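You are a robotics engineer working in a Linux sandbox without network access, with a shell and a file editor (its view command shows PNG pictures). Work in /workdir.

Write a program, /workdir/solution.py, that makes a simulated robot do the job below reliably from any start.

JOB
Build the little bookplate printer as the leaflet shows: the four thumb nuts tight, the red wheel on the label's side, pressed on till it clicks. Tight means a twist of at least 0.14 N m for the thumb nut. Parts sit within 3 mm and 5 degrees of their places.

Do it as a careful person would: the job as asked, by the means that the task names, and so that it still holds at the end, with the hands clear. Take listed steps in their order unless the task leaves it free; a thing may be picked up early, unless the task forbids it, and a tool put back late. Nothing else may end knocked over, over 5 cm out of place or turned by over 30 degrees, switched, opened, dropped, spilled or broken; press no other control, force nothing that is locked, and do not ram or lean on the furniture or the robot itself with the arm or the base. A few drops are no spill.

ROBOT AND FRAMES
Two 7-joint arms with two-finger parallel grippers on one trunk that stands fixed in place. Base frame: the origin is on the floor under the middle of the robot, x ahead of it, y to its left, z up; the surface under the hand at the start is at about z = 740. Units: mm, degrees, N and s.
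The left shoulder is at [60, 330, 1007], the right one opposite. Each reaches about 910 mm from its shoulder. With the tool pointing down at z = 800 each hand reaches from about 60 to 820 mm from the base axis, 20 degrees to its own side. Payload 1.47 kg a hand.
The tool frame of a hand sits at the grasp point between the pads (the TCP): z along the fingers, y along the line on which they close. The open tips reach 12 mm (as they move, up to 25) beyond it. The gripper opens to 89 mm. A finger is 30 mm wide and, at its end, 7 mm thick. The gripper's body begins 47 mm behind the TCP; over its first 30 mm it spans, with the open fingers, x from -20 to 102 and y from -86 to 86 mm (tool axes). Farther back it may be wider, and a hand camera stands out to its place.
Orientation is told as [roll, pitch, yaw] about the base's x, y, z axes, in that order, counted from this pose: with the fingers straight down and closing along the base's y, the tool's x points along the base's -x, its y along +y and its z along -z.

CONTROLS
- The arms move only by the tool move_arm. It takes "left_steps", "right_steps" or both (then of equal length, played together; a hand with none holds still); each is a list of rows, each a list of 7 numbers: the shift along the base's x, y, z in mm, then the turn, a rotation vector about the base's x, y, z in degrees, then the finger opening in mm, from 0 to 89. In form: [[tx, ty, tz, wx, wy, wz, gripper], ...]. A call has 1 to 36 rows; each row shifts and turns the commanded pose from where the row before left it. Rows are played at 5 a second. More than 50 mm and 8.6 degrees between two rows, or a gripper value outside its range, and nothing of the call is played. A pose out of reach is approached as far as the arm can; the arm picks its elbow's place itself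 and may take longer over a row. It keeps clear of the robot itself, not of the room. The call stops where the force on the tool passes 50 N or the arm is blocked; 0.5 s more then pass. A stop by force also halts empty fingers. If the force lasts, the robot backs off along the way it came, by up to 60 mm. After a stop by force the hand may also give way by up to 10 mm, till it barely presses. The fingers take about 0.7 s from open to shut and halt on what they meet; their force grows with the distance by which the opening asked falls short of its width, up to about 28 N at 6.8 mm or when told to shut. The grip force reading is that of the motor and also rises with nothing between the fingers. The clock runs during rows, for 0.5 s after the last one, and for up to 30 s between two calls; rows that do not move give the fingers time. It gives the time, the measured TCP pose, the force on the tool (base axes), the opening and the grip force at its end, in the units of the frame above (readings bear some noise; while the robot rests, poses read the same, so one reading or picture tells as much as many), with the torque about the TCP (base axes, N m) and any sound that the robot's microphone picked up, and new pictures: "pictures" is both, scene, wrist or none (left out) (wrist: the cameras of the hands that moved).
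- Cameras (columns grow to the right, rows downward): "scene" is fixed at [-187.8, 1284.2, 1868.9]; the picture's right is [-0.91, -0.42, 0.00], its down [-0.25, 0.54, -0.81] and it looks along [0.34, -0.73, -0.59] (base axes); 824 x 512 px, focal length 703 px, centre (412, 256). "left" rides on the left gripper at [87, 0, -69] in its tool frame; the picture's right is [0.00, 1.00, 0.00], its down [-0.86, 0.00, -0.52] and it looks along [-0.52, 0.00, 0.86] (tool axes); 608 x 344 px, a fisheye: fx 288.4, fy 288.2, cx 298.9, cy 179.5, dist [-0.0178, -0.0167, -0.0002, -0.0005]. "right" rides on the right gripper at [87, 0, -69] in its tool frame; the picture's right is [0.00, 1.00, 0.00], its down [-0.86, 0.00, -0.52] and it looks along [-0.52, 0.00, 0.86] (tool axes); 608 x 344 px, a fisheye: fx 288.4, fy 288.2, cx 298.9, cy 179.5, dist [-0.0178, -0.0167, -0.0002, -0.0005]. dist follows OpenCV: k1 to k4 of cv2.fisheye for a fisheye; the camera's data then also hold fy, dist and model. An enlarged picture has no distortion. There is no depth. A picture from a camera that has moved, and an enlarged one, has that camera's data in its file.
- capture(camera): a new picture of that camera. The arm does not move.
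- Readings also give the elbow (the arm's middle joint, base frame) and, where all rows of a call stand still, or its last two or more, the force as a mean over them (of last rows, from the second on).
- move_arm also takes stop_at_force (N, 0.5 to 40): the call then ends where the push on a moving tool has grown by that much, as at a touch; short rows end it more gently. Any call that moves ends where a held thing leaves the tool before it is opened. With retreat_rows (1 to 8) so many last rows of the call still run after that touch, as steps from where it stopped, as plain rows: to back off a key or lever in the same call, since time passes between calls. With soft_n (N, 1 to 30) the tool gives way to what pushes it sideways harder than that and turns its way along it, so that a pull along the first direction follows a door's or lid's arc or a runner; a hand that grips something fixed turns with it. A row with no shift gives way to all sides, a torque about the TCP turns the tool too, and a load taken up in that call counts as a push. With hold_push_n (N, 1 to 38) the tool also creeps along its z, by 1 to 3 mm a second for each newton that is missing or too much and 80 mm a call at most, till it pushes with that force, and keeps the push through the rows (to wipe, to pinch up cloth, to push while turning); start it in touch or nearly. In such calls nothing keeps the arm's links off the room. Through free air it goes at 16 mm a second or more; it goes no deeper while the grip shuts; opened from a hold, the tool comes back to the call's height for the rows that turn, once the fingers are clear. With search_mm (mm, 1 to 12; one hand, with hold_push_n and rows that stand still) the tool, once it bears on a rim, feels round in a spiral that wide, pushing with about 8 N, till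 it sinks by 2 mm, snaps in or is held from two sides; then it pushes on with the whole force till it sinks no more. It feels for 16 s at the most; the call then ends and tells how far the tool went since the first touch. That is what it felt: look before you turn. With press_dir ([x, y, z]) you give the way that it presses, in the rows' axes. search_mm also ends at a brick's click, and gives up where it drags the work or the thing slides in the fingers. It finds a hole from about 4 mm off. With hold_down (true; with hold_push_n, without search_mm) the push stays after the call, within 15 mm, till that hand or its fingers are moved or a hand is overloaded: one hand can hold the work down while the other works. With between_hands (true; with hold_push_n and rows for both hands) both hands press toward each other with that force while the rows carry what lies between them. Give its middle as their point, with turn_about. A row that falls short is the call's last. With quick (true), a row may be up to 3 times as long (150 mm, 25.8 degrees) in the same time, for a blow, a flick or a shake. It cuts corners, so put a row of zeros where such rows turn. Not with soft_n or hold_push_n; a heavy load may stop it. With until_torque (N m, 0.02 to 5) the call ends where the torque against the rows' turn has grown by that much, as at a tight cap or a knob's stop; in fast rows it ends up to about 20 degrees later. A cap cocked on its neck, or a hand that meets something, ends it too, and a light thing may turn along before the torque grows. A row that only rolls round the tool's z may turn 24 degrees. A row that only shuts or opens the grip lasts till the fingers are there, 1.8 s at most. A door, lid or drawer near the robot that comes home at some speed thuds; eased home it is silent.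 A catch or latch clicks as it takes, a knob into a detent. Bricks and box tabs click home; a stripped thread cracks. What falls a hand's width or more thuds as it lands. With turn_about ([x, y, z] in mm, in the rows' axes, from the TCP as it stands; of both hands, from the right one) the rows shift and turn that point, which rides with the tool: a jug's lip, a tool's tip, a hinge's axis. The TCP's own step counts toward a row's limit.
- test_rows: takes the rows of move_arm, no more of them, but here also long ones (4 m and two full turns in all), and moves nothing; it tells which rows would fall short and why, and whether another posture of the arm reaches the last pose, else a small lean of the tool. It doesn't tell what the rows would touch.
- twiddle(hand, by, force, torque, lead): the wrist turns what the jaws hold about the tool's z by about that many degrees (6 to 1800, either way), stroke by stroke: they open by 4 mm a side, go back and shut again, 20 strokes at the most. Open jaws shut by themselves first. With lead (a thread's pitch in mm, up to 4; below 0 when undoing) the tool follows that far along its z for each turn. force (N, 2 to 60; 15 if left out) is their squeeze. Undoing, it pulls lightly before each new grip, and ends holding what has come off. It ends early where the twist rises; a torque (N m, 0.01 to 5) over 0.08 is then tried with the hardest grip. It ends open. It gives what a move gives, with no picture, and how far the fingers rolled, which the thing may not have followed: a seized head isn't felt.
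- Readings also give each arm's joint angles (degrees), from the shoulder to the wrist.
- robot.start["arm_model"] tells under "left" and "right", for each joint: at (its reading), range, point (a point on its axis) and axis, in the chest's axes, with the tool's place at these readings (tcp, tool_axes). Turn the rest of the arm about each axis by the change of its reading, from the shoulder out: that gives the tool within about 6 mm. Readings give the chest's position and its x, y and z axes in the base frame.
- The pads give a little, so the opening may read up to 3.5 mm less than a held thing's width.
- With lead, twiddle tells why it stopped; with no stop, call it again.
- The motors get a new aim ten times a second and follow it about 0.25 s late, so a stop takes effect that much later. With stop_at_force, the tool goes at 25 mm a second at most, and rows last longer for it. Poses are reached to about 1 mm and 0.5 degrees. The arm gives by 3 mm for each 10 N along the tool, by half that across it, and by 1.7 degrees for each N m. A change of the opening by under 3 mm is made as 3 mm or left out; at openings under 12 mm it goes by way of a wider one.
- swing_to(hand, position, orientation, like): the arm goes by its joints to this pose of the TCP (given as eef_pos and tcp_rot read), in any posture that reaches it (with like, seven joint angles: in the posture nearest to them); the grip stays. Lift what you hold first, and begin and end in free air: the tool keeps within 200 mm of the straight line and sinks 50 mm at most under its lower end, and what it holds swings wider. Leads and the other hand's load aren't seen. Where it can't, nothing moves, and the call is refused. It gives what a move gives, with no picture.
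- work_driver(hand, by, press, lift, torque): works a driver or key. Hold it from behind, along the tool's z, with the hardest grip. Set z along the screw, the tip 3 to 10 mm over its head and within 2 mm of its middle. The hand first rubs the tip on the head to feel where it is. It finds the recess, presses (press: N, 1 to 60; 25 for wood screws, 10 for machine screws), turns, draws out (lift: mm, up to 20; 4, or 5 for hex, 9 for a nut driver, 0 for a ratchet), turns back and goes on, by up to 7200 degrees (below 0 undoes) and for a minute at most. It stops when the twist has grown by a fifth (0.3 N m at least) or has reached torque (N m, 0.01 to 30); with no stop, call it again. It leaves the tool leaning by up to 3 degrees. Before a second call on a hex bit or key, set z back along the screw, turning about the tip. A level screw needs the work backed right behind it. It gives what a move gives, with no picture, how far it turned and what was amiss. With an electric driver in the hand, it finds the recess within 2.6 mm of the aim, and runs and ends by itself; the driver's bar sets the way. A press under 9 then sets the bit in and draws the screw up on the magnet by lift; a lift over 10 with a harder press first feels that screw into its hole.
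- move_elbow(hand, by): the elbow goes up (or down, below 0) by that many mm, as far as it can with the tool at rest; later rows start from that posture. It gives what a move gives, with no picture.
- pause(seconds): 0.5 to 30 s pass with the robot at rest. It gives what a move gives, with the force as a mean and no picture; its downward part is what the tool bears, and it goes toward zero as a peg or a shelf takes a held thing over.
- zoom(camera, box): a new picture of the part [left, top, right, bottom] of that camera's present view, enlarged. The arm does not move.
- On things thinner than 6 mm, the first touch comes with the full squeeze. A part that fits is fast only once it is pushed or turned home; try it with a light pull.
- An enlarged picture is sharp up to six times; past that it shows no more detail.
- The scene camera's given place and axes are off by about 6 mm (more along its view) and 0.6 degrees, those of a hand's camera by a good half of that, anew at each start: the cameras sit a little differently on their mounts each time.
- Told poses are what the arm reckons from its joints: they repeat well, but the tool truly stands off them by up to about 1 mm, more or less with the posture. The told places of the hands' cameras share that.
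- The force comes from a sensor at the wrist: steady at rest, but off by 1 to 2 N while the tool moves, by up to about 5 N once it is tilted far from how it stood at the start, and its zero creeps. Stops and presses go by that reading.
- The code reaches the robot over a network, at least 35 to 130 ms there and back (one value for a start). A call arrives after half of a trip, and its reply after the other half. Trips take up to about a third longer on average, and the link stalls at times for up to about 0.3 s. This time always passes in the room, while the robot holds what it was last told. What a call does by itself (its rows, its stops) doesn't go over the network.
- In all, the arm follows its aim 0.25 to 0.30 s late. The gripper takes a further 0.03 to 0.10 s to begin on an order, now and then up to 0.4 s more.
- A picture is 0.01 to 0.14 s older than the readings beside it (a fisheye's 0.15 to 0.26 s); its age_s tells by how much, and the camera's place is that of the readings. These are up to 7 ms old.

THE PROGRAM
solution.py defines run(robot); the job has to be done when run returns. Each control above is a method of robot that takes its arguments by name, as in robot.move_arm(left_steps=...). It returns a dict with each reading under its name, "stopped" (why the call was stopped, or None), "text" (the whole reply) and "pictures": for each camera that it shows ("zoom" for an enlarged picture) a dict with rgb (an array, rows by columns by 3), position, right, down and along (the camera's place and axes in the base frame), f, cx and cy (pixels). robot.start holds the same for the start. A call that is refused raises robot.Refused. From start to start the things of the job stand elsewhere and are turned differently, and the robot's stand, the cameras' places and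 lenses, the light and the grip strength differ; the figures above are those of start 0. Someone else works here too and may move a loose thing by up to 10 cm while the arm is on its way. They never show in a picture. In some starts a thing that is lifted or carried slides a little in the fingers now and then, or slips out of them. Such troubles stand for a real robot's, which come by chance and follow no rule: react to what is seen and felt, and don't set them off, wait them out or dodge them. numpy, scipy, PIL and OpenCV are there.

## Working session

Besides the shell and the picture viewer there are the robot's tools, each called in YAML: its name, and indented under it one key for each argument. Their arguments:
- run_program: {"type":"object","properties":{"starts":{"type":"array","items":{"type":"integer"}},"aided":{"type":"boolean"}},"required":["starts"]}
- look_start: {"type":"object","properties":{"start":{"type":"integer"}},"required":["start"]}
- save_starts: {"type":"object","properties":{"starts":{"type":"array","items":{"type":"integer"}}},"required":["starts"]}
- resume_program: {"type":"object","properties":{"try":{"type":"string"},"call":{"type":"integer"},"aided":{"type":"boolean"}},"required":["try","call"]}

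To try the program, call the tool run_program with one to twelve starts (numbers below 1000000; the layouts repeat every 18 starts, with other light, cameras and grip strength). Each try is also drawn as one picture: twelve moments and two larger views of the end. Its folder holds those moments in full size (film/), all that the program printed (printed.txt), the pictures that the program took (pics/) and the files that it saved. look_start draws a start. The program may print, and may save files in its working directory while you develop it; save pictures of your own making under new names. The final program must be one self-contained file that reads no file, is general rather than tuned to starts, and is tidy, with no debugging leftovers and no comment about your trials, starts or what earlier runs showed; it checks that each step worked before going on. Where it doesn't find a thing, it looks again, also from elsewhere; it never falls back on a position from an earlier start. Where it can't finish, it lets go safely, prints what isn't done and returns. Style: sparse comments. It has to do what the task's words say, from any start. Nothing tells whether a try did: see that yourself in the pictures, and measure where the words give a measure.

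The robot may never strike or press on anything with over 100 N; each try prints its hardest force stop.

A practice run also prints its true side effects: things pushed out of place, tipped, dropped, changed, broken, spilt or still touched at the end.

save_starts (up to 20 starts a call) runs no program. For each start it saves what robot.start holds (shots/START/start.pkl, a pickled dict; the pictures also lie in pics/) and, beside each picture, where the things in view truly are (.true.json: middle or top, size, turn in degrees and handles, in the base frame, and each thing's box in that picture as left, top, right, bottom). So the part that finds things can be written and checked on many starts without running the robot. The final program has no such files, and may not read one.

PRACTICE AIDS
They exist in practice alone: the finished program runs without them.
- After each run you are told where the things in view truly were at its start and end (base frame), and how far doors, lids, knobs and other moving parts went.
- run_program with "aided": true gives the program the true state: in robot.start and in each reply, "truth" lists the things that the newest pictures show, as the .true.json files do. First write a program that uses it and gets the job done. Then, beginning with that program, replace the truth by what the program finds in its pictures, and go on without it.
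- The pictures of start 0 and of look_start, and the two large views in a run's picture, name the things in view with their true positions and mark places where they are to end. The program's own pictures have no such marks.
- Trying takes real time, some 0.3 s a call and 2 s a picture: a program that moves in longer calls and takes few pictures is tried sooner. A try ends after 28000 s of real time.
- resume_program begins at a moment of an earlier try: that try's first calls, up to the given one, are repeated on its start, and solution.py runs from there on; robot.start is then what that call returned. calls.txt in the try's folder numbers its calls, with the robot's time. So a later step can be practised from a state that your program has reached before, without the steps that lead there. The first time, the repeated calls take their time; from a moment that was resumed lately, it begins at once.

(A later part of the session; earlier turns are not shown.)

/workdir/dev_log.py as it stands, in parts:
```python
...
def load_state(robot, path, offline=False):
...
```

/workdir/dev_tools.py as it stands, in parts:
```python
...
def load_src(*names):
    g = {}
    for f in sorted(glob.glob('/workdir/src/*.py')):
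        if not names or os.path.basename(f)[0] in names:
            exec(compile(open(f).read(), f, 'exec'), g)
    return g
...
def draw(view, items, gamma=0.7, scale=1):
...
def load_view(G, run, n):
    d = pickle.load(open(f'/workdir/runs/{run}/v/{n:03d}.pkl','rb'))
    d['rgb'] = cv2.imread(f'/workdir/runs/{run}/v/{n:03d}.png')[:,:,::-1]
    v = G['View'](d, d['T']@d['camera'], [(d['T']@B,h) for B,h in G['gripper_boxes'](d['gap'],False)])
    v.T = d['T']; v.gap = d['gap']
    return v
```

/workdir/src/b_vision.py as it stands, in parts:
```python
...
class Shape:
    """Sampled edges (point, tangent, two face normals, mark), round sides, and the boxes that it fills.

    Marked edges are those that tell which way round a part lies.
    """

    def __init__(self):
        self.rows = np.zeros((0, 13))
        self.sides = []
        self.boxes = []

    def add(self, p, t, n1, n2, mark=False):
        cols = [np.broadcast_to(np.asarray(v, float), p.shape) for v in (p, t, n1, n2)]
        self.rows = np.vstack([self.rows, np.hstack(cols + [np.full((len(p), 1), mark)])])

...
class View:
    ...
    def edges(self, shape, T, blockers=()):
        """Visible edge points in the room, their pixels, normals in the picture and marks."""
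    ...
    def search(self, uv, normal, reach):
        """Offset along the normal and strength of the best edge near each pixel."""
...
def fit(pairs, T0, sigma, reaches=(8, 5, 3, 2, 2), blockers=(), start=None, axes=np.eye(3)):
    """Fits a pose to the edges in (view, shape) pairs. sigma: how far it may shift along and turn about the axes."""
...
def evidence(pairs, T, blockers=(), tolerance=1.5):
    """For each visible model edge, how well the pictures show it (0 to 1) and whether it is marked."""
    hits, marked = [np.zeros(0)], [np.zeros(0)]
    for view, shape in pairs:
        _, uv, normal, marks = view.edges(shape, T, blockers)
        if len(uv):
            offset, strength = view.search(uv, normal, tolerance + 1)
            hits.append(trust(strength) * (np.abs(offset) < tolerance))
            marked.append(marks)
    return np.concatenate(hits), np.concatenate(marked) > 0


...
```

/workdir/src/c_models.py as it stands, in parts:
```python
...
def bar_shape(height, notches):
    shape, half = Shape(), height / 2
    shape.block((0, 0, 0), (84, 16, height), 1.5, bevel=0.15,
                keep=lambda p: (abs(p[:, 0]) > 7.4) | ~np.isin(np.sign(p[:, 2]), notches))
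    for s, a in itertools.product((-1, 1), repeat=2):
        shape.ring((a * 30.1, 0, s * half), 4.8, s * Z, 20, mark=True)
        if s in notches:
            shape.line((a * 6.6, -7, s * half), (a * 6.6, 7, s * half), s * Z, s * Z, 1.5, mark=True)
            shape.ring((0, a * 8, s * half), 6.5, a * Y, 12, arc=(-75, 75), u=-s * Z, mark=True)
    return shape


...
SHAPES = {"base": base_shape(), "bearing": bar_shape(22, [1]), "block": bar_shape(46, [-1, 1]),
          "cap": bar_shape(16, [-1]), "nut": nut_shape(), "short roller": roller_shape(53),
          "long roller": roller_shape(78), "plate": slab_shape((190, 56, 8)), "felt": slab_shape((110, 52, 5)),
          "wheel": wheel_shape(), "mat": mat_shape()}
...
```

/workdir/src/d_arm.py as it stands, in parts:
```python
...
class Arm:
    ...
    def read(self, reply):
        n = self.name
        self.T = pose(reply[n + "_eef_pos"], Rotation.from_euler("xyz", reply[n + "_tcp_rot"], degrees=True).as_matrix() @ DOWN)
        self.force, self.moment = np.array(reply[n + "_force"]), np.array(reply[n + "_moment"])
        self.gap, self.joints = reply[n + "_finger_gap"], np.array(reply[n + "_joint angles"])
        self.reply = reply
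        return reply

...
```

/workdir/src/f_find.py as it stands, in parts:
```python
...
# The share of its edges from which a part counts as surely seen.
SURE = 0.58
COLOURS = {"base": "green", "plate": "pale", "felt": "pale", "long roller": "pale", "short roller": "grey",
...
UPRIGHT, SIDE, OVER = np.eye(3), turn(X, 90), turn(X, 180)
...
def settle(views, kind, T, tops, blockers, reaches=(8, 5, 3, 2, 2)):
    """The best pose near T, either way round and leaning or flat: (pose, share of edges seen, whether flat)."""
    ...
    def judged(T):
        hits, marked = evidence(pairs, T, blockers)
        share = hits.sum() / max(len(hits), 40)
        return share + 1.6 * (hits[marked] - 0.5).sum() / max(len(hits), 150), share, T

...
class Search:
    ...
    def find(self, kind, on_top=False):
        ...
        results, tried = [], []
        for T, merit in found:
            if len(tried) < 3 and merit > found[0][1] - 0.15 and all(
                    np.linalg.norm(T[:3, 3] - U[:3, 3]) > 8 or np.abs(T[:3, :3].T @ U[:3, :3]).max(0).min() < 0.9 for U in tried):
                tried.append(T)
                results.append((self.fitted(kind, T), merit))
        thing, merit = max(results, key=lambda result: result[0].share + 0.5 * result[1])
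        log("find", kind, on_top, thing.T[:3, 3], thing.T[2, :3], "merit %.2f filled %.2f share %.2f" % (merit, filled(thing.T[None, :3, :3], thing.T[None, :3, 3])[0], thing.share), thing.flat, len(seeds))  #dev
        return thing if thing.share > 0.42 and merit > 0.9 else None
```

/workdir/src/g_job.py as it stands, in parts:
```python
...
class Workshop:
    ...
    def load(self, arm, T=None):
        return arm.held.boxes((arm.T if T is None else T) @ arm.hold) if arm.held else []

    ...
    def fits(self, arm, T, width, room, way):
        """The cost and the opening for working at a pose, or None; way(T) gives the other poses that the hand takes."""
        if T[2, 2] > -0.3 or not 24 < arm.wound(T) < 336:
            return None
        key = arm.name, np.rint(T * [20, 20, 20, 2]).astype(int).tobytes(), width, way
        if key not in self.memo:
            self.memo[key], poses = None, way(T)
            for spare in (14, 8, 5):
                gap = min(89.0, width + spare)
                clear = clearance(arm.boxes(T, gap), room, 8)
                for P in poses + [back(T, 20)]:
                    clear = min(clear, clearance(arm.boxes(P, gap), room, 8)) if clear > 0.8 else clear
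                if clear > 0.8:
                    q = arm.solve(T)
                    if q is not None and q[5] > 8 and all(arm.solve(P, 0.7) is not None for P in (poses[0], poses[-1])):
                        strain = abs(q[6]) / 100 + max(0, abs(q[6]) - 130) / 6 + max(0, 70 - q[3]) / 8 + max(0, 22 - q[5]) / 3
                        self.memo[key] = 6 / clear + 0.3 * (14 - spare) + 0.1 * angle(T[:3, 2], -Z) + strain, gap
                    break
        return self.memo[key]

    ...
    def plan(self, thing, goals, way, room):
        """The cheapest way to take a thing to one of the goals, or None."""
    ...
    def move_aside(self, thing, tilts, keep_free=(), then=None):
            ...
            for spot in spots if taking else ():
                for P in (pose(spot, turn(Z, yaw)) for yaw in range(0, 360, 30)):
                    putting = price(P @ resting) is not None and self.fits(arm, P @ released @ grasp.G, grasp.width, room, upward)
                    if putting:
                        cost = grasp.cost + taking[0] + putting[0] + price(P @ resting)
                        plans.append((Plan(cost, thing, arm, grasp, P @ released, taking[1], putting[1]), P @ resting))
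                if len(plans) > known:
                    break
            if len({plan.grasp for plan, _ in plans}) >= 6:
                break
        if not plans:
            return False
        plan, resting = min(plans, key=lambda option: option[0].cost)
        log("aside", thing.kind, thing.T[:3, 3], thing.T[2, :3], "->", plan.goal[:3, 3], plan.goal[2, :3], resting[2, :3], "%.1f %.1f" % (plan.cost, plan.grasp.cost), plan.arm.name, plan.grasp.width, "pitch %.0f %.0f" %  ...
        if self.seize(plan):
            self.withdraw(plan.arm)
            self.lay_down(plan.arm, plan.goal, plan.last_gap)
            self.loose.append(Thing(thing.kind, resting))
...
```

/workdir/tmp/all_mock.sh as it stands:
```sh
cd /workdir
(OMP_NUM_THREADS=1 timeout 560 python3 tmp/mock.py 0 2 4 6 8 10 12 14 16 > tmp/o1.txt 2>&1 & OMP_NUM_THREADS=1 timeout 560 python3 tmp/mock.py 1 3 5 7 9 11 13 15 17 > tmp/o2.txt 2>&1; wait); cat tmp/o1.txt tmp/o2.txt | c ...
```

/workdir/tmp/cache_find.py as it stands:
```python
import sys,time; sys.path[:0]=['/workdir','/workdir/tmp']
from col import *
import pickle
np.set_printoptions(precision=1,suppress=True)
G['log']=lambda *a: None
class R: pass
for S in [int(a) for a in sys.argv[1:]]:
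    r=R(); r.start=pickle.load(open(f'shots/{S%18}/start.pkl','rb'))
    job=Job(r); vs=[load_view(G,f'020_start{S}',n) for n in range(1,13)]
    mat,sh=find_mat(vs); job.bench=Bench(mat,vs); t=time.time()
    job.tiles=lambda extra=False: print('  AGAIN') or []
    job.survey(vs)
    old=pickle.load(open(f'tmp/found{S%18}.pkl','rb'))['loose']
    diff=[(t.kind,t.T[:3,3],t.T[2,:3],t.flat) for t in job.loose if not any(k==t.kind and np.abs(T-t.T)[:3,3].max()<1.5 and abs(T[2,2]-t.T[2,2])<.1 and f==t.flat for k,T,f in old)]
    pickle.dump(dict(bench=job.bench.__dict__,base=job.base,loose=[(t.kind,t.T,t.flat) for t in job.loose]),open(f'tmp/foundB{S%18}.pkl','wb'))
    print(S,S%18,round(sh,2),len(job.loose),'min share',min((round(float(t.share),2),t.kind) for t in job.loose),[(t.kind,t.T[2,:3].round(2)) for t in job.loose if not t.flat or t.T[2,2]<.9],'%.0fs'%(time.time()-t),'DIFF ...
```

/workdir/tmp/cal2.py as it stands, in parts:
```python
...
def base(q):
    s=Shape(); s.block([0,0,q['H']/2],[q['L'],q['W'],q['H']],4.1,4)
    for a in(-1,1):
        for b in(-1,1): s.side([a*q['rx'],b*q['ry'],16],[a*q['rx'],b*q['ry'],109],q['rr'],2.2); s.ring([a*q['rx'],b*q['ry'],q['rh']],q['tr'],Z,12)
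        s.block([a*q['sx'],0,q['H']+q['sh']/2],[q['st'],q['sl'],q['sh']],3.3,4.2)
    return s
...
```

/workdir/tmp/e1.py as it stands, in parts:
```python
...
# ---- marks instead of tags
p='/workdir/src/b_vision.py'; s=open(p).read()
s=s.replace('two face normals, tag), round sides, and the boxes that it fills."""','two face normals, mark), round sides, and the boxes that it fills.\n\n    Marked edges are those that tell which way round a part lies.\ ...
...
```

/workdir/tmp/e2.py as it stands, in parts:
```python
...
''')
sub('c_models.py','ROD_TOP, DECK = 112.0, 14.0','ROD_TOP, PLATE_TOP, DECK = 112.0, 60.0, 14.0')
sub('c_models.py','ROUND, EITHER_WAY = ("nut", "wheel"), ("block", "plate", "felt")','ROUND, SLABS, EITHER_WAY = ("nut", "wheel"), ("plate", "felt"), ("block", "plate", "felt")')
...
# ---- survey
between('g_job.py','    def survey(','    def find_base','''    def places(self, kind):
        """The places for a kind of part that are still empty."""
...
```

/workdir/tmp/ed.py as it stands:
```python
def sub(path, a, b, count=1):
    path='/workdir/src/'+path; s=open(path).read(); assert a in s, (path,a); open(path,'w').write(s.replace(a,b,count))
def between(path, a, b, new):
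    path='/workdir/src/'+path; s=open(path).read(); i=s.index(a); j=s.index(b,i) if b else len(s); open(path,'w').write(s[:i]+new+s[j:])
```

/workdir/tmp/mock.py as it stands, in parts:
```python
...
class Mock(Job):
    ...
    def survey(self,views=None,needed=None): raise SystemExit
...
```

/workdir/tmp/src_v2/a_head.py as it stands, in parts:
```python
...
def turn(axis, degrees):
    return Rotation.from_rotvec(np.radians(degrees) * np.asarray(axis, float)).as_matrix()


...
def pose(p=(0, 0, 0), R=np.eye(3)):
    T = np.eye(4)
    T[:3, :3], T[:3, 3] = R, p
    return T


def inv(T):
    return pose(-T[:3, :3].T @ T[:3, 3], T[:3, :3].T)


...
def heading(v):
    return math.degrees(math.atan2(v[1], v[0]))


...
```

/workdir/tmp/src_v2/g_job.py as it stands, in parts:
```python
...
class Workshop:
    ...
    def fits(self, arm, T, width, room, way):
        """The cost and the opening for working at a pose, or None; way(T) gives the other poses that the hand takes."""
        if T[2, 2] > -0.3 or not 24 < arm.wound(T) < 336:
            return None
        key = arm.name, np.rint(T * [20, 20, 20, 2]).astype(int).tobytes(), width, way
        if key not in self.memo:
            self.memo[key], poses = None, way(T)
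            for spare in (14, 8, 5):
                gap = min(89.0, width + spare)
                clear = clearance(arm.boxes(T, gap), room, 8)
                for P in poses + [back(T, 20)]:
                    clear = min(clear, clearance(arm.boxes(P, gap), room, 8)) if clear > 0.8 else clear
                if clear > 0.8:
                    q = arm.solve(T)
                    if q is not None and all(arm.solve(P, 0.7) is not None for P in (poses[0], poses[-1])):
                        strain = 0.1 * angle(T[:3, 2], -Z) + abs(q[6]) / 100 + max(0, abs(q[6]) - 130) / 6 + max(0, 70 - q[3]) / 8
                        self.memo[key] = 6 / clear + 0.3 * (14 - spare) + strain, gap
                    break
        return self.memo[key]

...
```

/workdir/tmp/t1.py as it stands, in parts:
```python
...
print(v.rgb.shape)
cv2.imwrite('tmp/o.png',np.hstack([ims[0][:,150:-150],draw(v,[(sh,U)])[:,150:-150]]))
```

```bash
cd /workdir && bash tmp/all_mock.sh
```

```text
== layout 0
    aside cap [398.3 391.5 748. ] [-0. -1. -0.] -> [510.8 239.6 759.6] [ 0.  -0.5  0.9] [0. 0. 1.] 29.9 16.1 left 84.0 pitch 30 32
    aside nut [331.3 295.  753. ] [-0.7  0.   0.7] -> [510.9 199.6 759.6] [-0.3  0.   1. ] [0. 0. 1.] 16.9 8.3 right 25.5 pitch 20 7
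  sim 969 s, compute 12 s []
== layout 2
  FAILED at block1 no block could be taken up
   base [593.8 -57.8 749. ] 90.025633727546 mat [580.5 -61.  749. ]
    [708.4 278.1 772. ] left take {'hit(5)': 36}
        put {'ok': 40, 'tilt': 72, 'ik-T None': 24, 'ik-p0 [4]': 4, 'ik-p0 None': 4}
    [708.4 278.1 772. ] right take {'hit(5)': 36}
        put {'ok': 72, 'tilt': 72}
  sim 231 s, compute 5 s []
== layout 4
  !! start: unreachable left [ 451.5  324.7 1049.9] yaw 0 tilt 0 in begin
    aside nut [274.8 482.6 752.5] [-0.7  0.   0.7] -> [434.9 453.3 760.6] [-0.5 -0.3  0.8] [0. 0. 1.] 24.5 11.8 left 25.5 pitch 22 13
    aside nut [534.6 411.3 757.5] [ 0. -0.  1.] -> [474.9 453.3 757.5] [0. 0. 1.] [0. 0. 1.] 20.9 5.9 left 25.5 pitch 10 10
  sim 944 s, compute 12 s []
== layout 6
    aside block [653. 221. 772.] [0. 0. 1.] -> [520.8 277.6 772. ] [0. 0. 1.] [0. 0. 1.] 23.0 10.5 left 84.0 pitch 20 20
  !! block1: hand hit -0.4 left [505.4 251.  812.7] in fly
  sim 953 s, compute 12 s []
== layout 8
    aside nut [330.1 367.  754.5] [-0.7  0.   0.7] -> [489.  227.7 760.6] [-0.5  0.3  0.8] [0. 0. 1.] 18.3 9.0 right 25.5 pitch 21 5
    aside nut [323.3 307.8 752.8] [-1.  0. -0.] -> [529.  307.7 760.6] [-0.6  0.   0.8] [0. 0. 1.] 25.6 13.6 right 25.5 pitch 20 34
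  sim 961 s, compute 14 s []
== layout 10
    aside nut [378.5 360.2 753.1] [-0.8  0.   0.7] -> [517.5 429.4 760.6] [-0.6  0.   0.8] [0. 0. 1.] 20.2 11.1 left 25.5 pitch 10 23
  sim 934 s, compute 14 s []
== layout 12
    aside block [570.9 134.2 772. ] [ 0. -0.  1.] -> [539.6 237.8 772. ] [0. 0. 1.] [0. 0. 1.] 3.1 1.5 left 16.0 pitch 0 0
    aside bearing [739.9 282.1 760. ] [-0. -0.  1.] -> [599.4 377.8 760. ] [0. 0. 1.] [0. 0. 1.] 24.6 8.7 left 84.0 pitch 20 20
    aside bearing [724.8 401.8 760. ] [0. 0. 1.] -> [599.4 377.8 760. ] [0. 0. 1.] [0. 0. 1.] 15.8 6.5 left 16.0 pitch 20 20
  sim 1017 s, compute 17 s []
== layout 14
    aside nut [379.4 196.8 753.9] [-0.7  0.   0.7] -> [520.2 239.9 759.6] [-0.3  0.   1. ] [0. 0. 1.] 18.6 8.5 right 25.5 pitch 20 10
  sim 949 s, compute 11 s []
== layout 16
    aside cap [683. 365. 757.] [0. 0. 1.] -> [490.9 229.6 757. ] [0. 0. 1.] [0. 0. 1.] 19.8 10.8 left 84.0 pitch 10 10
  sim 932 s, compute 14 s []
== layout 1
    aside nut [593. 210. 757.] [0. 0. 1.] -> [510.9 199.6 757.5] [0. 0. 1.] [0. 0. 1.] 22.2 8.2 right 25.5 pitch 20 20
  sim 952 s, compute 12 s []
== layout 3
    aside cap [546. 255. 757.] [0. 0. 1.] -> [500.8 309.6 757. ] [0. 0. 1.] [0. 0. 1.] 29.7 12.5 right 84.0 pitch 30 30
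    aside nut [303. 399. 757.] [0. 0. 1.] -> [480.8 369.6 757.5] [0. 0. 1.] [0. 0. 1.] 17.7 8.2 left 25.5 pitch 20 20
  sim 944 s, compute 13 s []
== layout 5
    aside nut [426. 267. 748.] [0. 0. 1.] -> [510.9 219.6 757.5] [0. 0. 1.] [0. 0. 1.] 11.4 5.3 left 25.5 pitch 0 0
  sim 925 s, compute 14 s []
== layout 7
    aside cap [375.4 253.1 748. ] [-0. -1. -0.] -> [579.6 183.8 759.6] [ 0.  -0.5  0.9] [0. 0. 1.] 30.0 16.1 right 84.0 pitch 30 32
  sim 977 s, compute 13 s []
== layout 9
    aside cap [357.5  87.6 757. ] [-0.  0.  1.] -> [ 499.6 -330.4  757. ] [0. 0. 1.] [0. 0. 1.] 7.3 2.5 right 16.0 pitch 10 10
    aside bearing [339.9 410.6 760. ] [ 0. -0.  1.] -> [402.  369.9 760. ] [0. 0. 1.] [0. 0. 1.] 14.3 2.3 left 16.0 pitch 10 10
    aside wheel [ 526.9 -431.   769.5] [-0.  0.  1.] -> [ 519.4 -390.5  778. ] [0. 1. 0.] [0. 1. 0.] 37.7 17.5 right 58 pitch 40 50
  sim 1053 s, compute 33 s [('wheel0', 20.2)]
== layout 11
    aside cap [372.5 232.8 748. ] [-0.  0.  1.] -> [519.6 190.3 757. ] [0. 0. 1.] [0. 0. 1.] 8.4 2.0 left 16.0 pitch 0 0
    aside nut [375.9 115.3 752.8] [-1.  0. -0.] -> [499.6 190.3 760.6] [-0.6  0.   0.8] [0. 0. 1.] 25.2 13.2 right 25.5 pitch 30 24
  sim 953 s, compute 12 s []
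== layout 13
    aside bearing [384.7 442.9 761.4] [-0.1 -0.3  1. ] -> [540.6 273.9 760. ] [0. 0. 1.] [0. 0. 1.] 14.9 7.0 left 84.0 pitch 9 15
    aside nut [428.  530.  752.4] [-0.3  0.   0.9] -> [500.2 473.9 757.5] [0. 0. 1.] [0. 0. 1.] 15.9 6.8 left 25.5 pitch 20 0
    aside nut [402.2 347.7 757.4] [-0.2  0.   1. ] -> [520.4 373.9 757.5] [0. 0. 1.] [0. 0. 1.] 13.1 5.6 left 25.5 pitch 0 10
  sim 972 s, compute 13 s []
== layout 15
    aside bearing [735. 125. 760.] [0. 0. 1.] -> [540.9 139.6 760. ] [0. 0. 1.] [0. 0. 1.] 11.6 1.6 left 16.0 pitch 0 0
    aside nut [695. 344. 757.] [0. 0. 1.] -> [540.9 159.6 757.5] [0. 0. 1.] [0. 0. 1.] 10.3 5.2 left 25.5 pitch 0 0
  sim 1034 s, compute 24 s []
== layout 17
    aside nut [428.7 428.2 749.1] [-0.3  0.   1. ] -> [510.9 448.7 757.5] [0. 0. 1.] [0. 0. 1.] 13.5 6.6 left 25.5 pitch 0 18
  sim 936 s, compute 12 s []
```

```bash
cd /workdir && sed -i 's/^class R: pass/class R:\n    class Refused(Exception): pass/' tmp/cache_find.py && python3 - <<'E'
import sys; sys.path[:0]=['/workdir/tmp']
from ed import *
sub('g_job.py','if q is not None and q[5] > 8 and all(','if q is not None and all(')
sub('g_job.py','+ max(0, 22 - q[5]) / 3','+ np.clip(11 - q[5] / 2, 0, 12)')
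sub('g_job.py','''            if len({plan.grasp for plan, _ in plans}) >= 6:
''','''            if plans and (len({plan.grasp for plan, _ in plans}) > 15 or grasp.cost + 8 > min(plan.cost for plan, _ in plans)):
''')
E
(OMP_NUM_THREADS=1 python3 tmp/cache_find.py 36 38 40 43 44 45 > tmp/o1.txt 2>&1 & OMP_NUM_THREADS=1 python3 tmp/cache_find.py 46 47 48 49 50 53 > tmp/o2.txt 2>&1; wait); cat tmp/o1.txt tmp/o2.txt | cut -c1-420
```

```text
36 0 0.7 15 min share (0.63, 'long roller') [('cap', array([-0., -1., -0.])), ('nut', array([-0.7,  0. ,  0.7]))] 16s DIFF [('plate', array([ 395.5, -320.6,  761. ]), array([-0., -0.,  1.]), True)]
38 2 0.72 15 min share (0.61, 'long roller') [('cap', array([-0.2, -0. ,  1. ])), ('cap', array([-0.2, -0. ,  1. ])), ('nut', array([-0.8,  0. ,  0.7]))] 18s DIFF [('plate', array([ 495.6, -320.4,  761. ]), array([-0., -0.,  1.]), True), ('felt', array([488.4, -60.4, 759.5]), array([0., 0., 1.]), True)]
40 4 0.72 15 min share (0.72, 'long roller') [('nut', array([-0.7,  0. ,  0.7]))] 16s DIFF [('plate', array([ 339.8, -186.4,  761. ]), array([0., 0., 1.]), True), ('felt', array([333.2,  73.9, 759.5]), array([-0.,  0.,  1.]), True)]
43 7 0.75 15 min share (0.77, 'long roller') [('cap', array([-0., -1., -0.]))] 17s DIFF [('felt', array([438.4, -60.3, 759.5]), array([-0., -0.,  1.]), True)]
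44 8 0.6 15 min share (0.61, 'felt') [('nut', array([-0.7,  0. ,  0.7])), ('nut', array([-1.,  0., -0.]))] 17s DIFF [('plate', array([ 393.3, -213.4,  761. ]), array([0., 0., 1.]), True), ('short roller', array([ 548.7, -194.2,  765. ]), array([0., 0., 1.]), True)]
45 9 0.75 15 min share (0.72, 'long roller') [] 17s DIFF [('plate', array([ 345. , -269.9,  761. ]), array([ 0., -0.,  1.]), True), ('felt', array([338.2, -10. , 759.5]), array([-0., -0.,  1.]), True), ('block', array([517.9, 387.1, 772. ]), array([ 0., -0.,  1.]), True)]
46 10 0.71 15 min share (0.76, 'long roller') [('nut', array([-0.8,  0. ,  0.7]))] 16s DIFF [('plate', array([ 442.3, -131.5,  761. ]), array([ 0., -0.,  1.]), True), ('felt', array([435.5, 128.7, 759.5]), array([0., 0., 1.]), True)]
47 11 0.79 15 min share (0.74, 'long roller') [('nut', array([-1.,  0., -0.]))] 18s DIFF [('plate', array([ 445. , -269.8,  761. ]), array([-0.,  0.,  1.]), True)]
48 12 0.69 15 min share (0.62, 'long roller') [('cap', array([ 0.1, -0.2,  1. ]))] 18s DIFF []
49 13 0.58 15 min share (0.58, 'long roller') [('bearing', array([-0.1, -0.3,  0.9])), ('nut', array([-0.3,  0. ,  0.9])), ('nut', array([-0.2,  0. ,  1. ]))] 19s DIFF [('plate', array([ 445.7, -169.2,  761. ]), array([ 0., -0.,  1.]), True), ('felt', array([438.7,  91.9, 759.5]), array([0., 0., 1.]), True), ('nut', array([625.2, 412.4, 752.7]), array([-0., -0.,  1.]), True)]
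50 14 0.55 15 min share (0.59, 'long roller') [('nut', array([-0.7,  0. ,  0.7]))] 17s DIFF [('plate', array([ 445.6, -221.2,  761. ]), array([-0., -0.,  1.]), True), ('felt', array([438.3,  39.6, 759.5]), array([0., 0., 1.]), True)]
  AGAIN
53 17 0.67 15 min share (0.6, 'long roller') [('nut', array([-0.3,  0. ,  0.9]))] 38s DIFF [('plate', array([ 495.1, -170.5,  761. ]), array([0., 0., 1.]), True), ('felt', array([488.3,  89.5, 759.5]), array([-0., -0.,  1.]), True), ('long roller', array([649.8, -75.8, 767. ]), array([-0.,  0.,  1.]), True)]
```

```bash
cd /workdir && bash tmp/all_mock.sh | cut -c1-170
```

```text
== layout 0
    aside cap [398.3 391.5 748. ] [-0. -1. -0.] -> [510.8 239.6 759.6] [ 0.  -0.5  0.9] [0. 0. 1.] 29.9 16.1 left 84.0 pitch 30 32
    aside nut [331.3 295.  753. ] [-0.7  0.   0.7] -> [510.9 199.6 759.6] [-0.3  0.   1. ] [0. 0. 1.] 16.9 8.3 right 25.5 pitch 20 7
  sim 969 s, compute 17 s []
== layout 2
    aside block [708.4 278.1 772. ] [ 0. -0.  1.] -> [570.6 139.  772. ] [0. 0. 1.] [0. 0. 1.] 34.4 11.5 left 84.0 pitch 30 30
    aside nut [430.4  87.7 752.7] [-0.7  0.   0.7] -> [490.6 139.  759.6] [-0.3  0.   1. ] [0. 0. 1.] 19.1 9.8 right 25.5 pitch 30 1
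    aside wheel [ 626.5 -445.4  769.5] [-0.  0.  1.] -> [ 630.2 -441.1  778. ] [0. 1. 0.] [0. 1. 0.] 38.7 17.5 right 58 pitch 40 50
  sim 1049 s, compute 39 s [('wheel0', 23.6)]
== layout 4
  !! start: unreachable left [ 451.5  324.7 1049.9] yaw 0 tilt 0 in begin
    aside nut [274.8 482.6 752.5] [-0.7  0.   0.7] -> [434.9 453.3 760.6] [-0.5 -0.3  0.8] [0. 0. 1.] 24.5 11.8 left 25.5 pitch 22 13
    aside nut [534.6 411.3 757.5] [ 0. -0.  1.] -> [474.9 453.3 757.5] [0. 0. 1.] [0. 0. 1.] 20.9 5.9 left 25.5 pitch 10 10
  sim 944 s, compute 14 s []
== layout 6
    aside block [653. 221. 772.] [0. 0. 1.] -> [520.8 277.6 772. ] [0. 0. 1.] [0. 0. 1.] 24.8 10.5 left 84.0 pitch 20 20
  !! block1: hand hit -0.4 left [505.4 251.  812.7] in fly
  sim 953 s, compute 13 s []
== layout 8
    aside nut [330.1 367.  754.5] [-0.7  0.   0.7] -> [489.  227.7 760.6] [-0.5  0.3  0.8] [0. 0. 1.] 18.3 9.0 right 25.5 pitch 21 5
    aside nut [323.3 307.8 752.8] [-1.  0. -0.] -> [529.  307.7 760.6] [-0.6  0.   0.8] [0. 0. 1.] 25.8 13.6 right 25.5 pitch 20 34
  sim 961 s, compute 19 s []
== layout 10
    aside nut [378.5 360.2 753.1] [-0.8  0.   0.7] -> [517.5 429.4 760.6] [-0.6  0.   0.8] [0. 0. 1.] 20.2 11.1 left 25.5 pitch 10 23
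  sim 934 s, compute 16 s []
== layout 12
    aside block [570.9 134.2 772. ] [ 0. -0.  1.] -> [539.6 237.8 772. ] [0. 0. 1.] [0. 0. 1.] 3.1 1.5 left 16.0 pitch 0 0
    aside bearing [739.9 282.1 760. ] [-0. -0.  1.] -> [599.4 377.8 760. ] [0. 0. 1.] [0. 0. 1.] 24.6 8.7 left 84.0 pitch 20 20
    aside bearing [724.8 401.8 760. ] [0. 0. 1.] -> [599.4 377.8 760. ] [0. 0. 1.] [0. 0. 1.] 15.8 6.5 left 16.0 pitch 20 20
  sim 1017 s, compute 20 s []
== layout 14
    aside nut [379.4 196.8 753.9] [-0.7  0.   0.7] -> [440.4 199.6 760.6] [-0.6  0.   0.8] [0. 0. 1.] 16.0 9.1 right 25.5 pitch 10 2
  sim 930 s, compute 13 s []
== layout 16
    aside cap [683. 365. 757.] [0. 0. 1.] -> [490.9 229.6 757. ] [0. 0. 1.] [0. 0. 1.] 19.8 10.8 left 84.0 pitch 10 10
  sim 932 s, compute 17 s []
== layout 1
    aside nut [593. 210. 757.] [0. 0. 1.] -> [510.9 199.6 757.5] [0. 0. 1.] [0. 0. 1.] 22.2 8.2 right 25.5 pitch 20 20
  sim 952 s, compute 14 s []
== layout 3
    aside cap [546. 255. 757.] [0. 0. 1.] -> [500.8 309.6 757. ] [0. 0. 1.] [0. 0. 1.] 29.7 12.5 right 84.0 pitch 30 30
    aside nut [303. 399. 757.] [0. 0. 1.] -> [480.8 369.6 757.5] [0. 0. 1.] [0. 0. 1.] 17.7 8.2 left 25.5 pitch 20 20
  sim 944 s, compute 15 s []
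== layout 5
    aside nut [426. 267. 748.] [0. 0. 1.] -> [510.9 219.6 757.5] [0. 0. 1.] [0. 0. 1.] 11.4 5.3 left 25.5 pitch 0 0
  sim 925 s, compute 15 s []
== layout 7
    aside cap [375.4 253.1 748. ] [-0. -1. -0.] -> [579.6 183.8 759.6] [ 0.  -0.5  0.9] [0. 0. 1.] 30.0 16.1 right 84.0 pitch 30 32
  sim 977 s, compute 16 s []
== layout 9
    aside cap [357.5  87.6 757. ] [-0.  0.  1.] -> [ 499.6 -330.4  757. ] [0. 0. 1.] [0. 0. 1.] 7.4 1.8 right 16.0 pitch 0 0
    aside bearing [339.9 410.6 760. ] [ 0. -0.  1.] -> [402.  369.9 760. ] [0. 0. 1.] [0. 0. 1.] 14.3 2.3 left 16.0 pitch 10 10
    aside wheel [ 526.9 -431.   769.5] [-0.  0.  1.] -> [ 519.4 -390.5  778. ] [0. 1. 0.] [0. 1. 0.] 37.7 17.5 right 58 pitch 40 50
  sim 1053 s, compute 36 s [('wheel0', 23.0)]
== layout 11
    aside cap [372.5 232.8 748. ] [-0.  0.  1.] -> [519.6 190.3 757. ] [0. 0. 1.] [0. 0. 1.] 8.4 2.0 left 16.0 pitch 0 0
    aside nut [375.9 115.3 752.8] [-1.  0. -0.] -> [499.6 190.3 760.6] [-0.6  0.   0.8] [0. 0. 1.] 25.2 13.2 right 25.5 pitch 30 24
  sim 953 s, compute 14 s []
== layout 13
    aside bearing [384.7 442.9 761.4] [-0.1 -0.3  1. ] -> [540.6 273.9 760. ] [0. 0. 1.] [0. 0. 1.] 14.9 7.0 left 84.0 pitch 9 15
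    aside nut [428.  530.  752.4] [-0.3  0.   0.9] -> [500.2 473.9 757.5] [0. 0. 1.] [0. 0. 1.] 15.1 7.5 left 25.5 pitch 14 7
    aside nut [402.2 347.7 757.4] [-0.2  0.   1. ] -> [520.4 373.9 757.5] [0. 0. 1.] [0. 0. 1.] 13.1 5.6 left 25.5 pitch 0 10
  sim 973 s, compute 15 s []
== layout 15
    aside bearing [735. 125. 760.] [0. 0. 1.] -> [540.9 139.6 760. ] [0. 0. 1.] [0. 0. 1.] 11.6 1.6 left 16.0 pitch 0 0
    aside nut [695. 344. 757.] [0. 0. 1.] -> [540.9 159.6 757.5] [0. 0. 1.] [0. 0. 1.] 10.3 5.2 left 25.5 pitch 0 0
  sim 1034 s, compute 29 s [('nut2', 6.4)]
== layout 17
    aside nut [428.7 428.2 749.1] [-0.3  0.   1. ] -> [510.9 448.7 757.5] [0. 0. 1.] [0. 0. 1.] 13.5 6.6 left 25.5 pitch 0 18
  sim 936 s, compute 15 s []
```

```bash
cd /workdir && sed -i 's/^SURE = 0.58/SURE = 0.55/' src/f_find.py && cat > tmp/t3.py <<'E'
import sys,re,time; sys.path[:0]=['/workdir']
from dev_tools import *
G=load_src(); os.chdir('/tmp'); exec(open('/workdir/dev_log.py').read(),G); os.chdir('/workdir'); G['log']=print; globals().update(G)
class R:
    class Refused(Exception): pass
    start=pickle.load(open('shots/16/start.pkl','rb'))
job=load_state(R,'runs/021_start16/state_plate1.pkl',True)
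vs=[load_view(G,'021_start16',n) for n in range(87,97)]
job.tiles=lambda extra=False: print('  AGAIN') or []
job.loose=[t for t in job.loose if t.kind!='felt']
t=time.time(); job.survey(vs,'felt'); print(time.time()-t)
print([(inv(job.base)@t.T)[:3,3] for t in job.loose if t.kind=='felt'])
job.loose=[t for t in job.loose if t.kind!='felt']; job.doubts=[('felt',job.base[:3,3]+[0,0,62.5])]
G['log']=lambda *a: a[0].startswith('find') and print(*a)
job.survey(vs,'felt')
print('--- twins')
for run,n,kind,p in (('021_start0',14,'bearing',(535.5,78.2,760)),('021_start0',20,'bearing',(535.5,78.2,760)),('021_start0',21,'bearing',(535.5,78.2,760)),('021_start0',71,'cap',(505.2,239.2,757))):
    v=load_view(G,run,n); G['log']=print
    T=pose(p,turn(Z,heading(v.T[:3,0])))
    T,s,f=settle([v],kind,T,np.array([749.]),[],(16,12,8,5,3,2)); print(T[2,:3],s,f)
E
python3 tmp/t3.py 2>&1 | cut -c1-170
```

```text
   settle long roller 0.78/0.75f 0.60/0.57f
confirm long roller [650.41 -75.73 767.  ] [-0.13 -0.17  0.  ] 0.75 True
   settle wheel 1.00/0.86f 0.63/0.63f
confirm wheel [ 600.22 -269.06  769.5 ] [-0.15  0.34  0.  ] 0.86 True
   settle cap 1.15/0.96f 0.78/0.83f 0.78/0.83f 0.95/0.86f
confirm cap [564.05 245.99 757.  ] [0.15 0.02 0.  ] 0.96 True
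   settle cap 1.10/0.94f 0.75/0.79f 0.78/0.81f 0.91/0.85f
confirm cap [683.17 363.79 757.  ] [0.37 0.58 0.  ] 0.94 True
   settle nut 1.18/0.96f 0.42/0.60f
confirm nut [591.92 474.31 757.5 ] [0.2  0.81 0.  ] 0.96 True
   settle nut 1.15/0.90f 0.40/0.57f
confirm nut [527.98 322.28 757.5 ] [0.15 0.18 0.  ] 0.90 True
   settle nut 1.14/0.92f 0.41/0.59f
confirm nut [503.62 518.63 757.5 ] [-0.03  0.89  0.  ] 0.92 True
   settle nut 1.17/0.91f 0.43/0.58f
confirm nut [577.98 313.22 757.5 ] [0.18 0.22 0.  ] 0.91 True
   settle felt 1.16/0.91f
confirm felt [635.94  89.2  811.5 ] [ 1.32 -0.33  0.  ] 0.91 True
4.62529182434082
[array([ 0.33,  1.32, 62.5 ])]
find felt False [714.48  30.32 791.  ] [-0.47 -0.84  0.26] merit 1.03 filled 0.26 share 0.57 False 2205
--- twins
   settle bearing 1.26/1.00f 0.18/0.33 0.52/0.55f 1.19/1.00f
[-0.  0.  1.] 1.0 True
   settle bearing 1.28/0.97f 0.30/0.31f 0.64/0.65f 1.19/0.96f
[-0. -0.  1.] 0.9695121951219512 True
   settle bearing 1.26/1.00f 0.18/0.28 0.22/0.35 1.19/1.00f
[-0. -0.  1.] 1.0 True
   settle cap 0.94/0.84f 0.76/0.79f 0.78/0.81f 0.96/0.87f
[ 0.  0. -1.] 0.8663921183492033 True
```

```bash
cd /workdir && cat > tmp/t4.py <<'E'
import sys,re,time; sys.path[:0]=['/workdir']
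from dev_tools import *
G=load_src(); G['log']=print; globals().update(G)
np.set_printoptions(precision=2,suppress=True,linewidth=200)
v=load_view(G,'021_start0',71); sh=SHAPES['cap']; ims=[]
for tw in (UPRIGHT,OVER):
    T=pose((505.2,239.2,757),turn(Z,heading(v.T[:3,0]))@tw)
    T=fit([(v,sh)],T,(8,8,6,8,8,10),(16,12,8,5,3,2))
    h,m=evidence([(v,sh)],T); print(T[:3,3],T[2,:3],h.mean(),len(h),m.sum(),h[m])
    p,uv,n,mk=v.edges(sh,T); print(v.search(uv,n,2.5)[1][mk>0])
    ims.append(draw(v,[(sh,T)],0.5,1.5)[100:800,300:620])
cv2.imwrite('tmp/o.png',np.hstack(ims))
E
python3 tmp/t4.py
```

```text
[505.4  239.08 757.53] [-0.    0.02  1.  ] 0.8393782383419689 193 40 [1. 1. 1. 1. 0. 0. 0. 0. 1. 1. 1. 1. 1. 1. 1. 1. 1. 1. 1. 1. 0. 0. 1. 1. 1. 1. 1. 1. 1. 1. 1. 0. 0. 0. 0. 1. 1. 1. 1. 0.]
[0.26 0.23 0.15 0.19 0.28 0.33 0.22 0.15 0.16 0.2  0.22 0.36 0.42 0.44 0.45 0.5  0.49 0.51 0.46 0.27 0.18 0.17 0.15 0.19 0.31 0.39 0.26 0.14 0.16 0.18 0.18 0.2  0.31 0.35 0.35 0.34 0.34 0.38 0.3
 0.2 ]
[505.56 238.86 757.99] [ 0.    0.01 -1.  ] 0.8663921183492033 191 58 [1.   1.   1.   0.   0.   0.   0.   1.   1.   1.   1.   1.   1.   1.   1.   1.   1.   1.   1.   1.   0.   0.02 0.   0.   0.   0.04 0.   0.   0.   1.   1.   1.   1.   1.   1.   1.   1.   1.   1.
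 1.   1.   1.   1.   1.   1.   1.   1.   1.   1.   0.21 0.   0.07 0.14 0.   0.   0.   0.   0.  ]
[0.22 0.2  0.16 0.17 0.23 0.35 0.22 0.17 0.17 0.22 0.26 0.45 0.48 0.52 0.49 0.5  0.46 0.42 0.34 0.22 0.01 0.01 0.01 0.01 0.01 0.01 0.01 0.01 0.01 0.15 0.15 0.12 0.18 0.27 0.39 0.3  0.18 0.17 0.22
 0.22 0.26 0.37 0.39 0.38 0.33 0.31 0.33 0.23 0.17 0.02 0.01 0.01 0.02 0.01 0.01 0.01 0.01 0.01]
```

View /workdir/tmp/o.png

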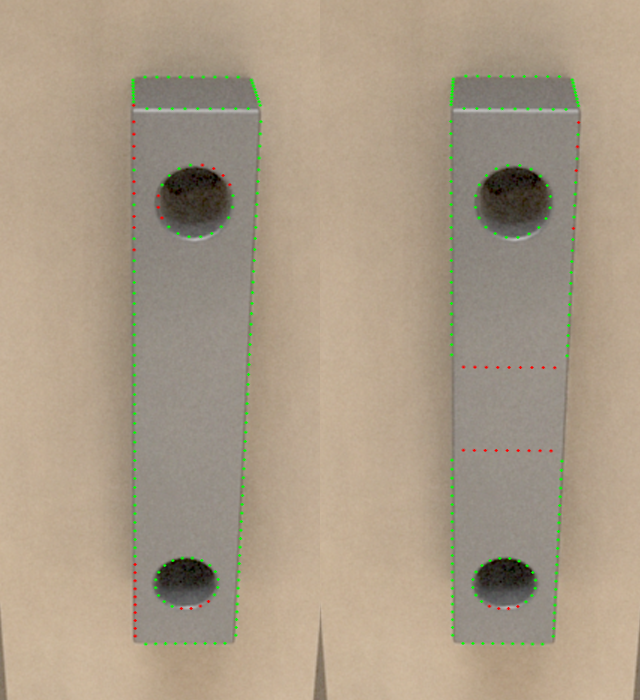

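```bash
cd /workdir && python3 - <<'E'
import sys; sys.path[:0]=['/workdir/tmp']
from ed import *
import re
for f in ('b_vision.py','c_models.py'):
    p='/workdir/src/'+f; s=open(p).read(); s=s.replace('mark=False','mark=0').replace('mark=True','mark=1'); open(p,'w').write(s)
sub('c_models.py','s * Z, s * Z, 1.5, mark=1)','s * Z, s * Z, 1.5, mark=3)')
sub('b_vision.py','Marked edges are those that tell which way round a part lies.','The mark says how much an edge tells about which way round a part lies.')
sub('b_vision.py','(0 to 1) and whether it is marked.','(0 to 1), and its mark.')
sub('b_vision.py','np.concatenate(marked) > 0','np.concatenate(marked)')
sub('f_find.py','''        hits, marked = evidence(pairs, T, blockers)''','''        hits, marks = evidence(pairs, T, blockers)''')
sub('f_find.py','1.6 * (hits[marked] - 0.5).sum() / max','1.6 * (hits - 0.5) @ marks / max')
sub('f_find.py','''        return thing if thing.share > 0.42 and merit > 0.9 else None
''','''        thing.share -= max(0, 1.35 - merit) / 2
        return thing if thing.share > 0.42 else None
''')
E
python3 tmp/t3.py 2>&1 | cut -c1-170 | tail -n 13; ./mk.sh dev
```

```text
5.224717140197754
[array([ 0.33,  1.32, 62.5 ])]
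find felt False [714.48  30.32 791.  ] [-0.47 -0.84  0.26] merit 1.03 filled 0.26 share 0.57 False 2205
find felt True [633.76 129.04 814.08] [-0.14 -0.    0.99] merit 1.34 filled 0.31 share 0.57 False 2500
--- twins
   settle bearing 1.41/1.00f 0.10/0.33 0.52/0.55f 1.19/1.00f
[-0.  0.  1.] 1.0 True
   settle bearing 1.46/0.97f 0.30/0.31f 0.64/0.65f 1.19/0.96f
[-0. -0.  1.] 0.9695121951219512 True
   settle bearing 1.41/1.00f 0.18/0.28 0.22/0.35 1.19/1.00f
[-0. -0.  1.] 1.0 True
   settle cap 0.94/0.84f 0.76/0.79f 0.78/0.81f 0.82/0.87f
[ 0. -0.  1.] 0.8393782383419689 True
1795 solution.py
```

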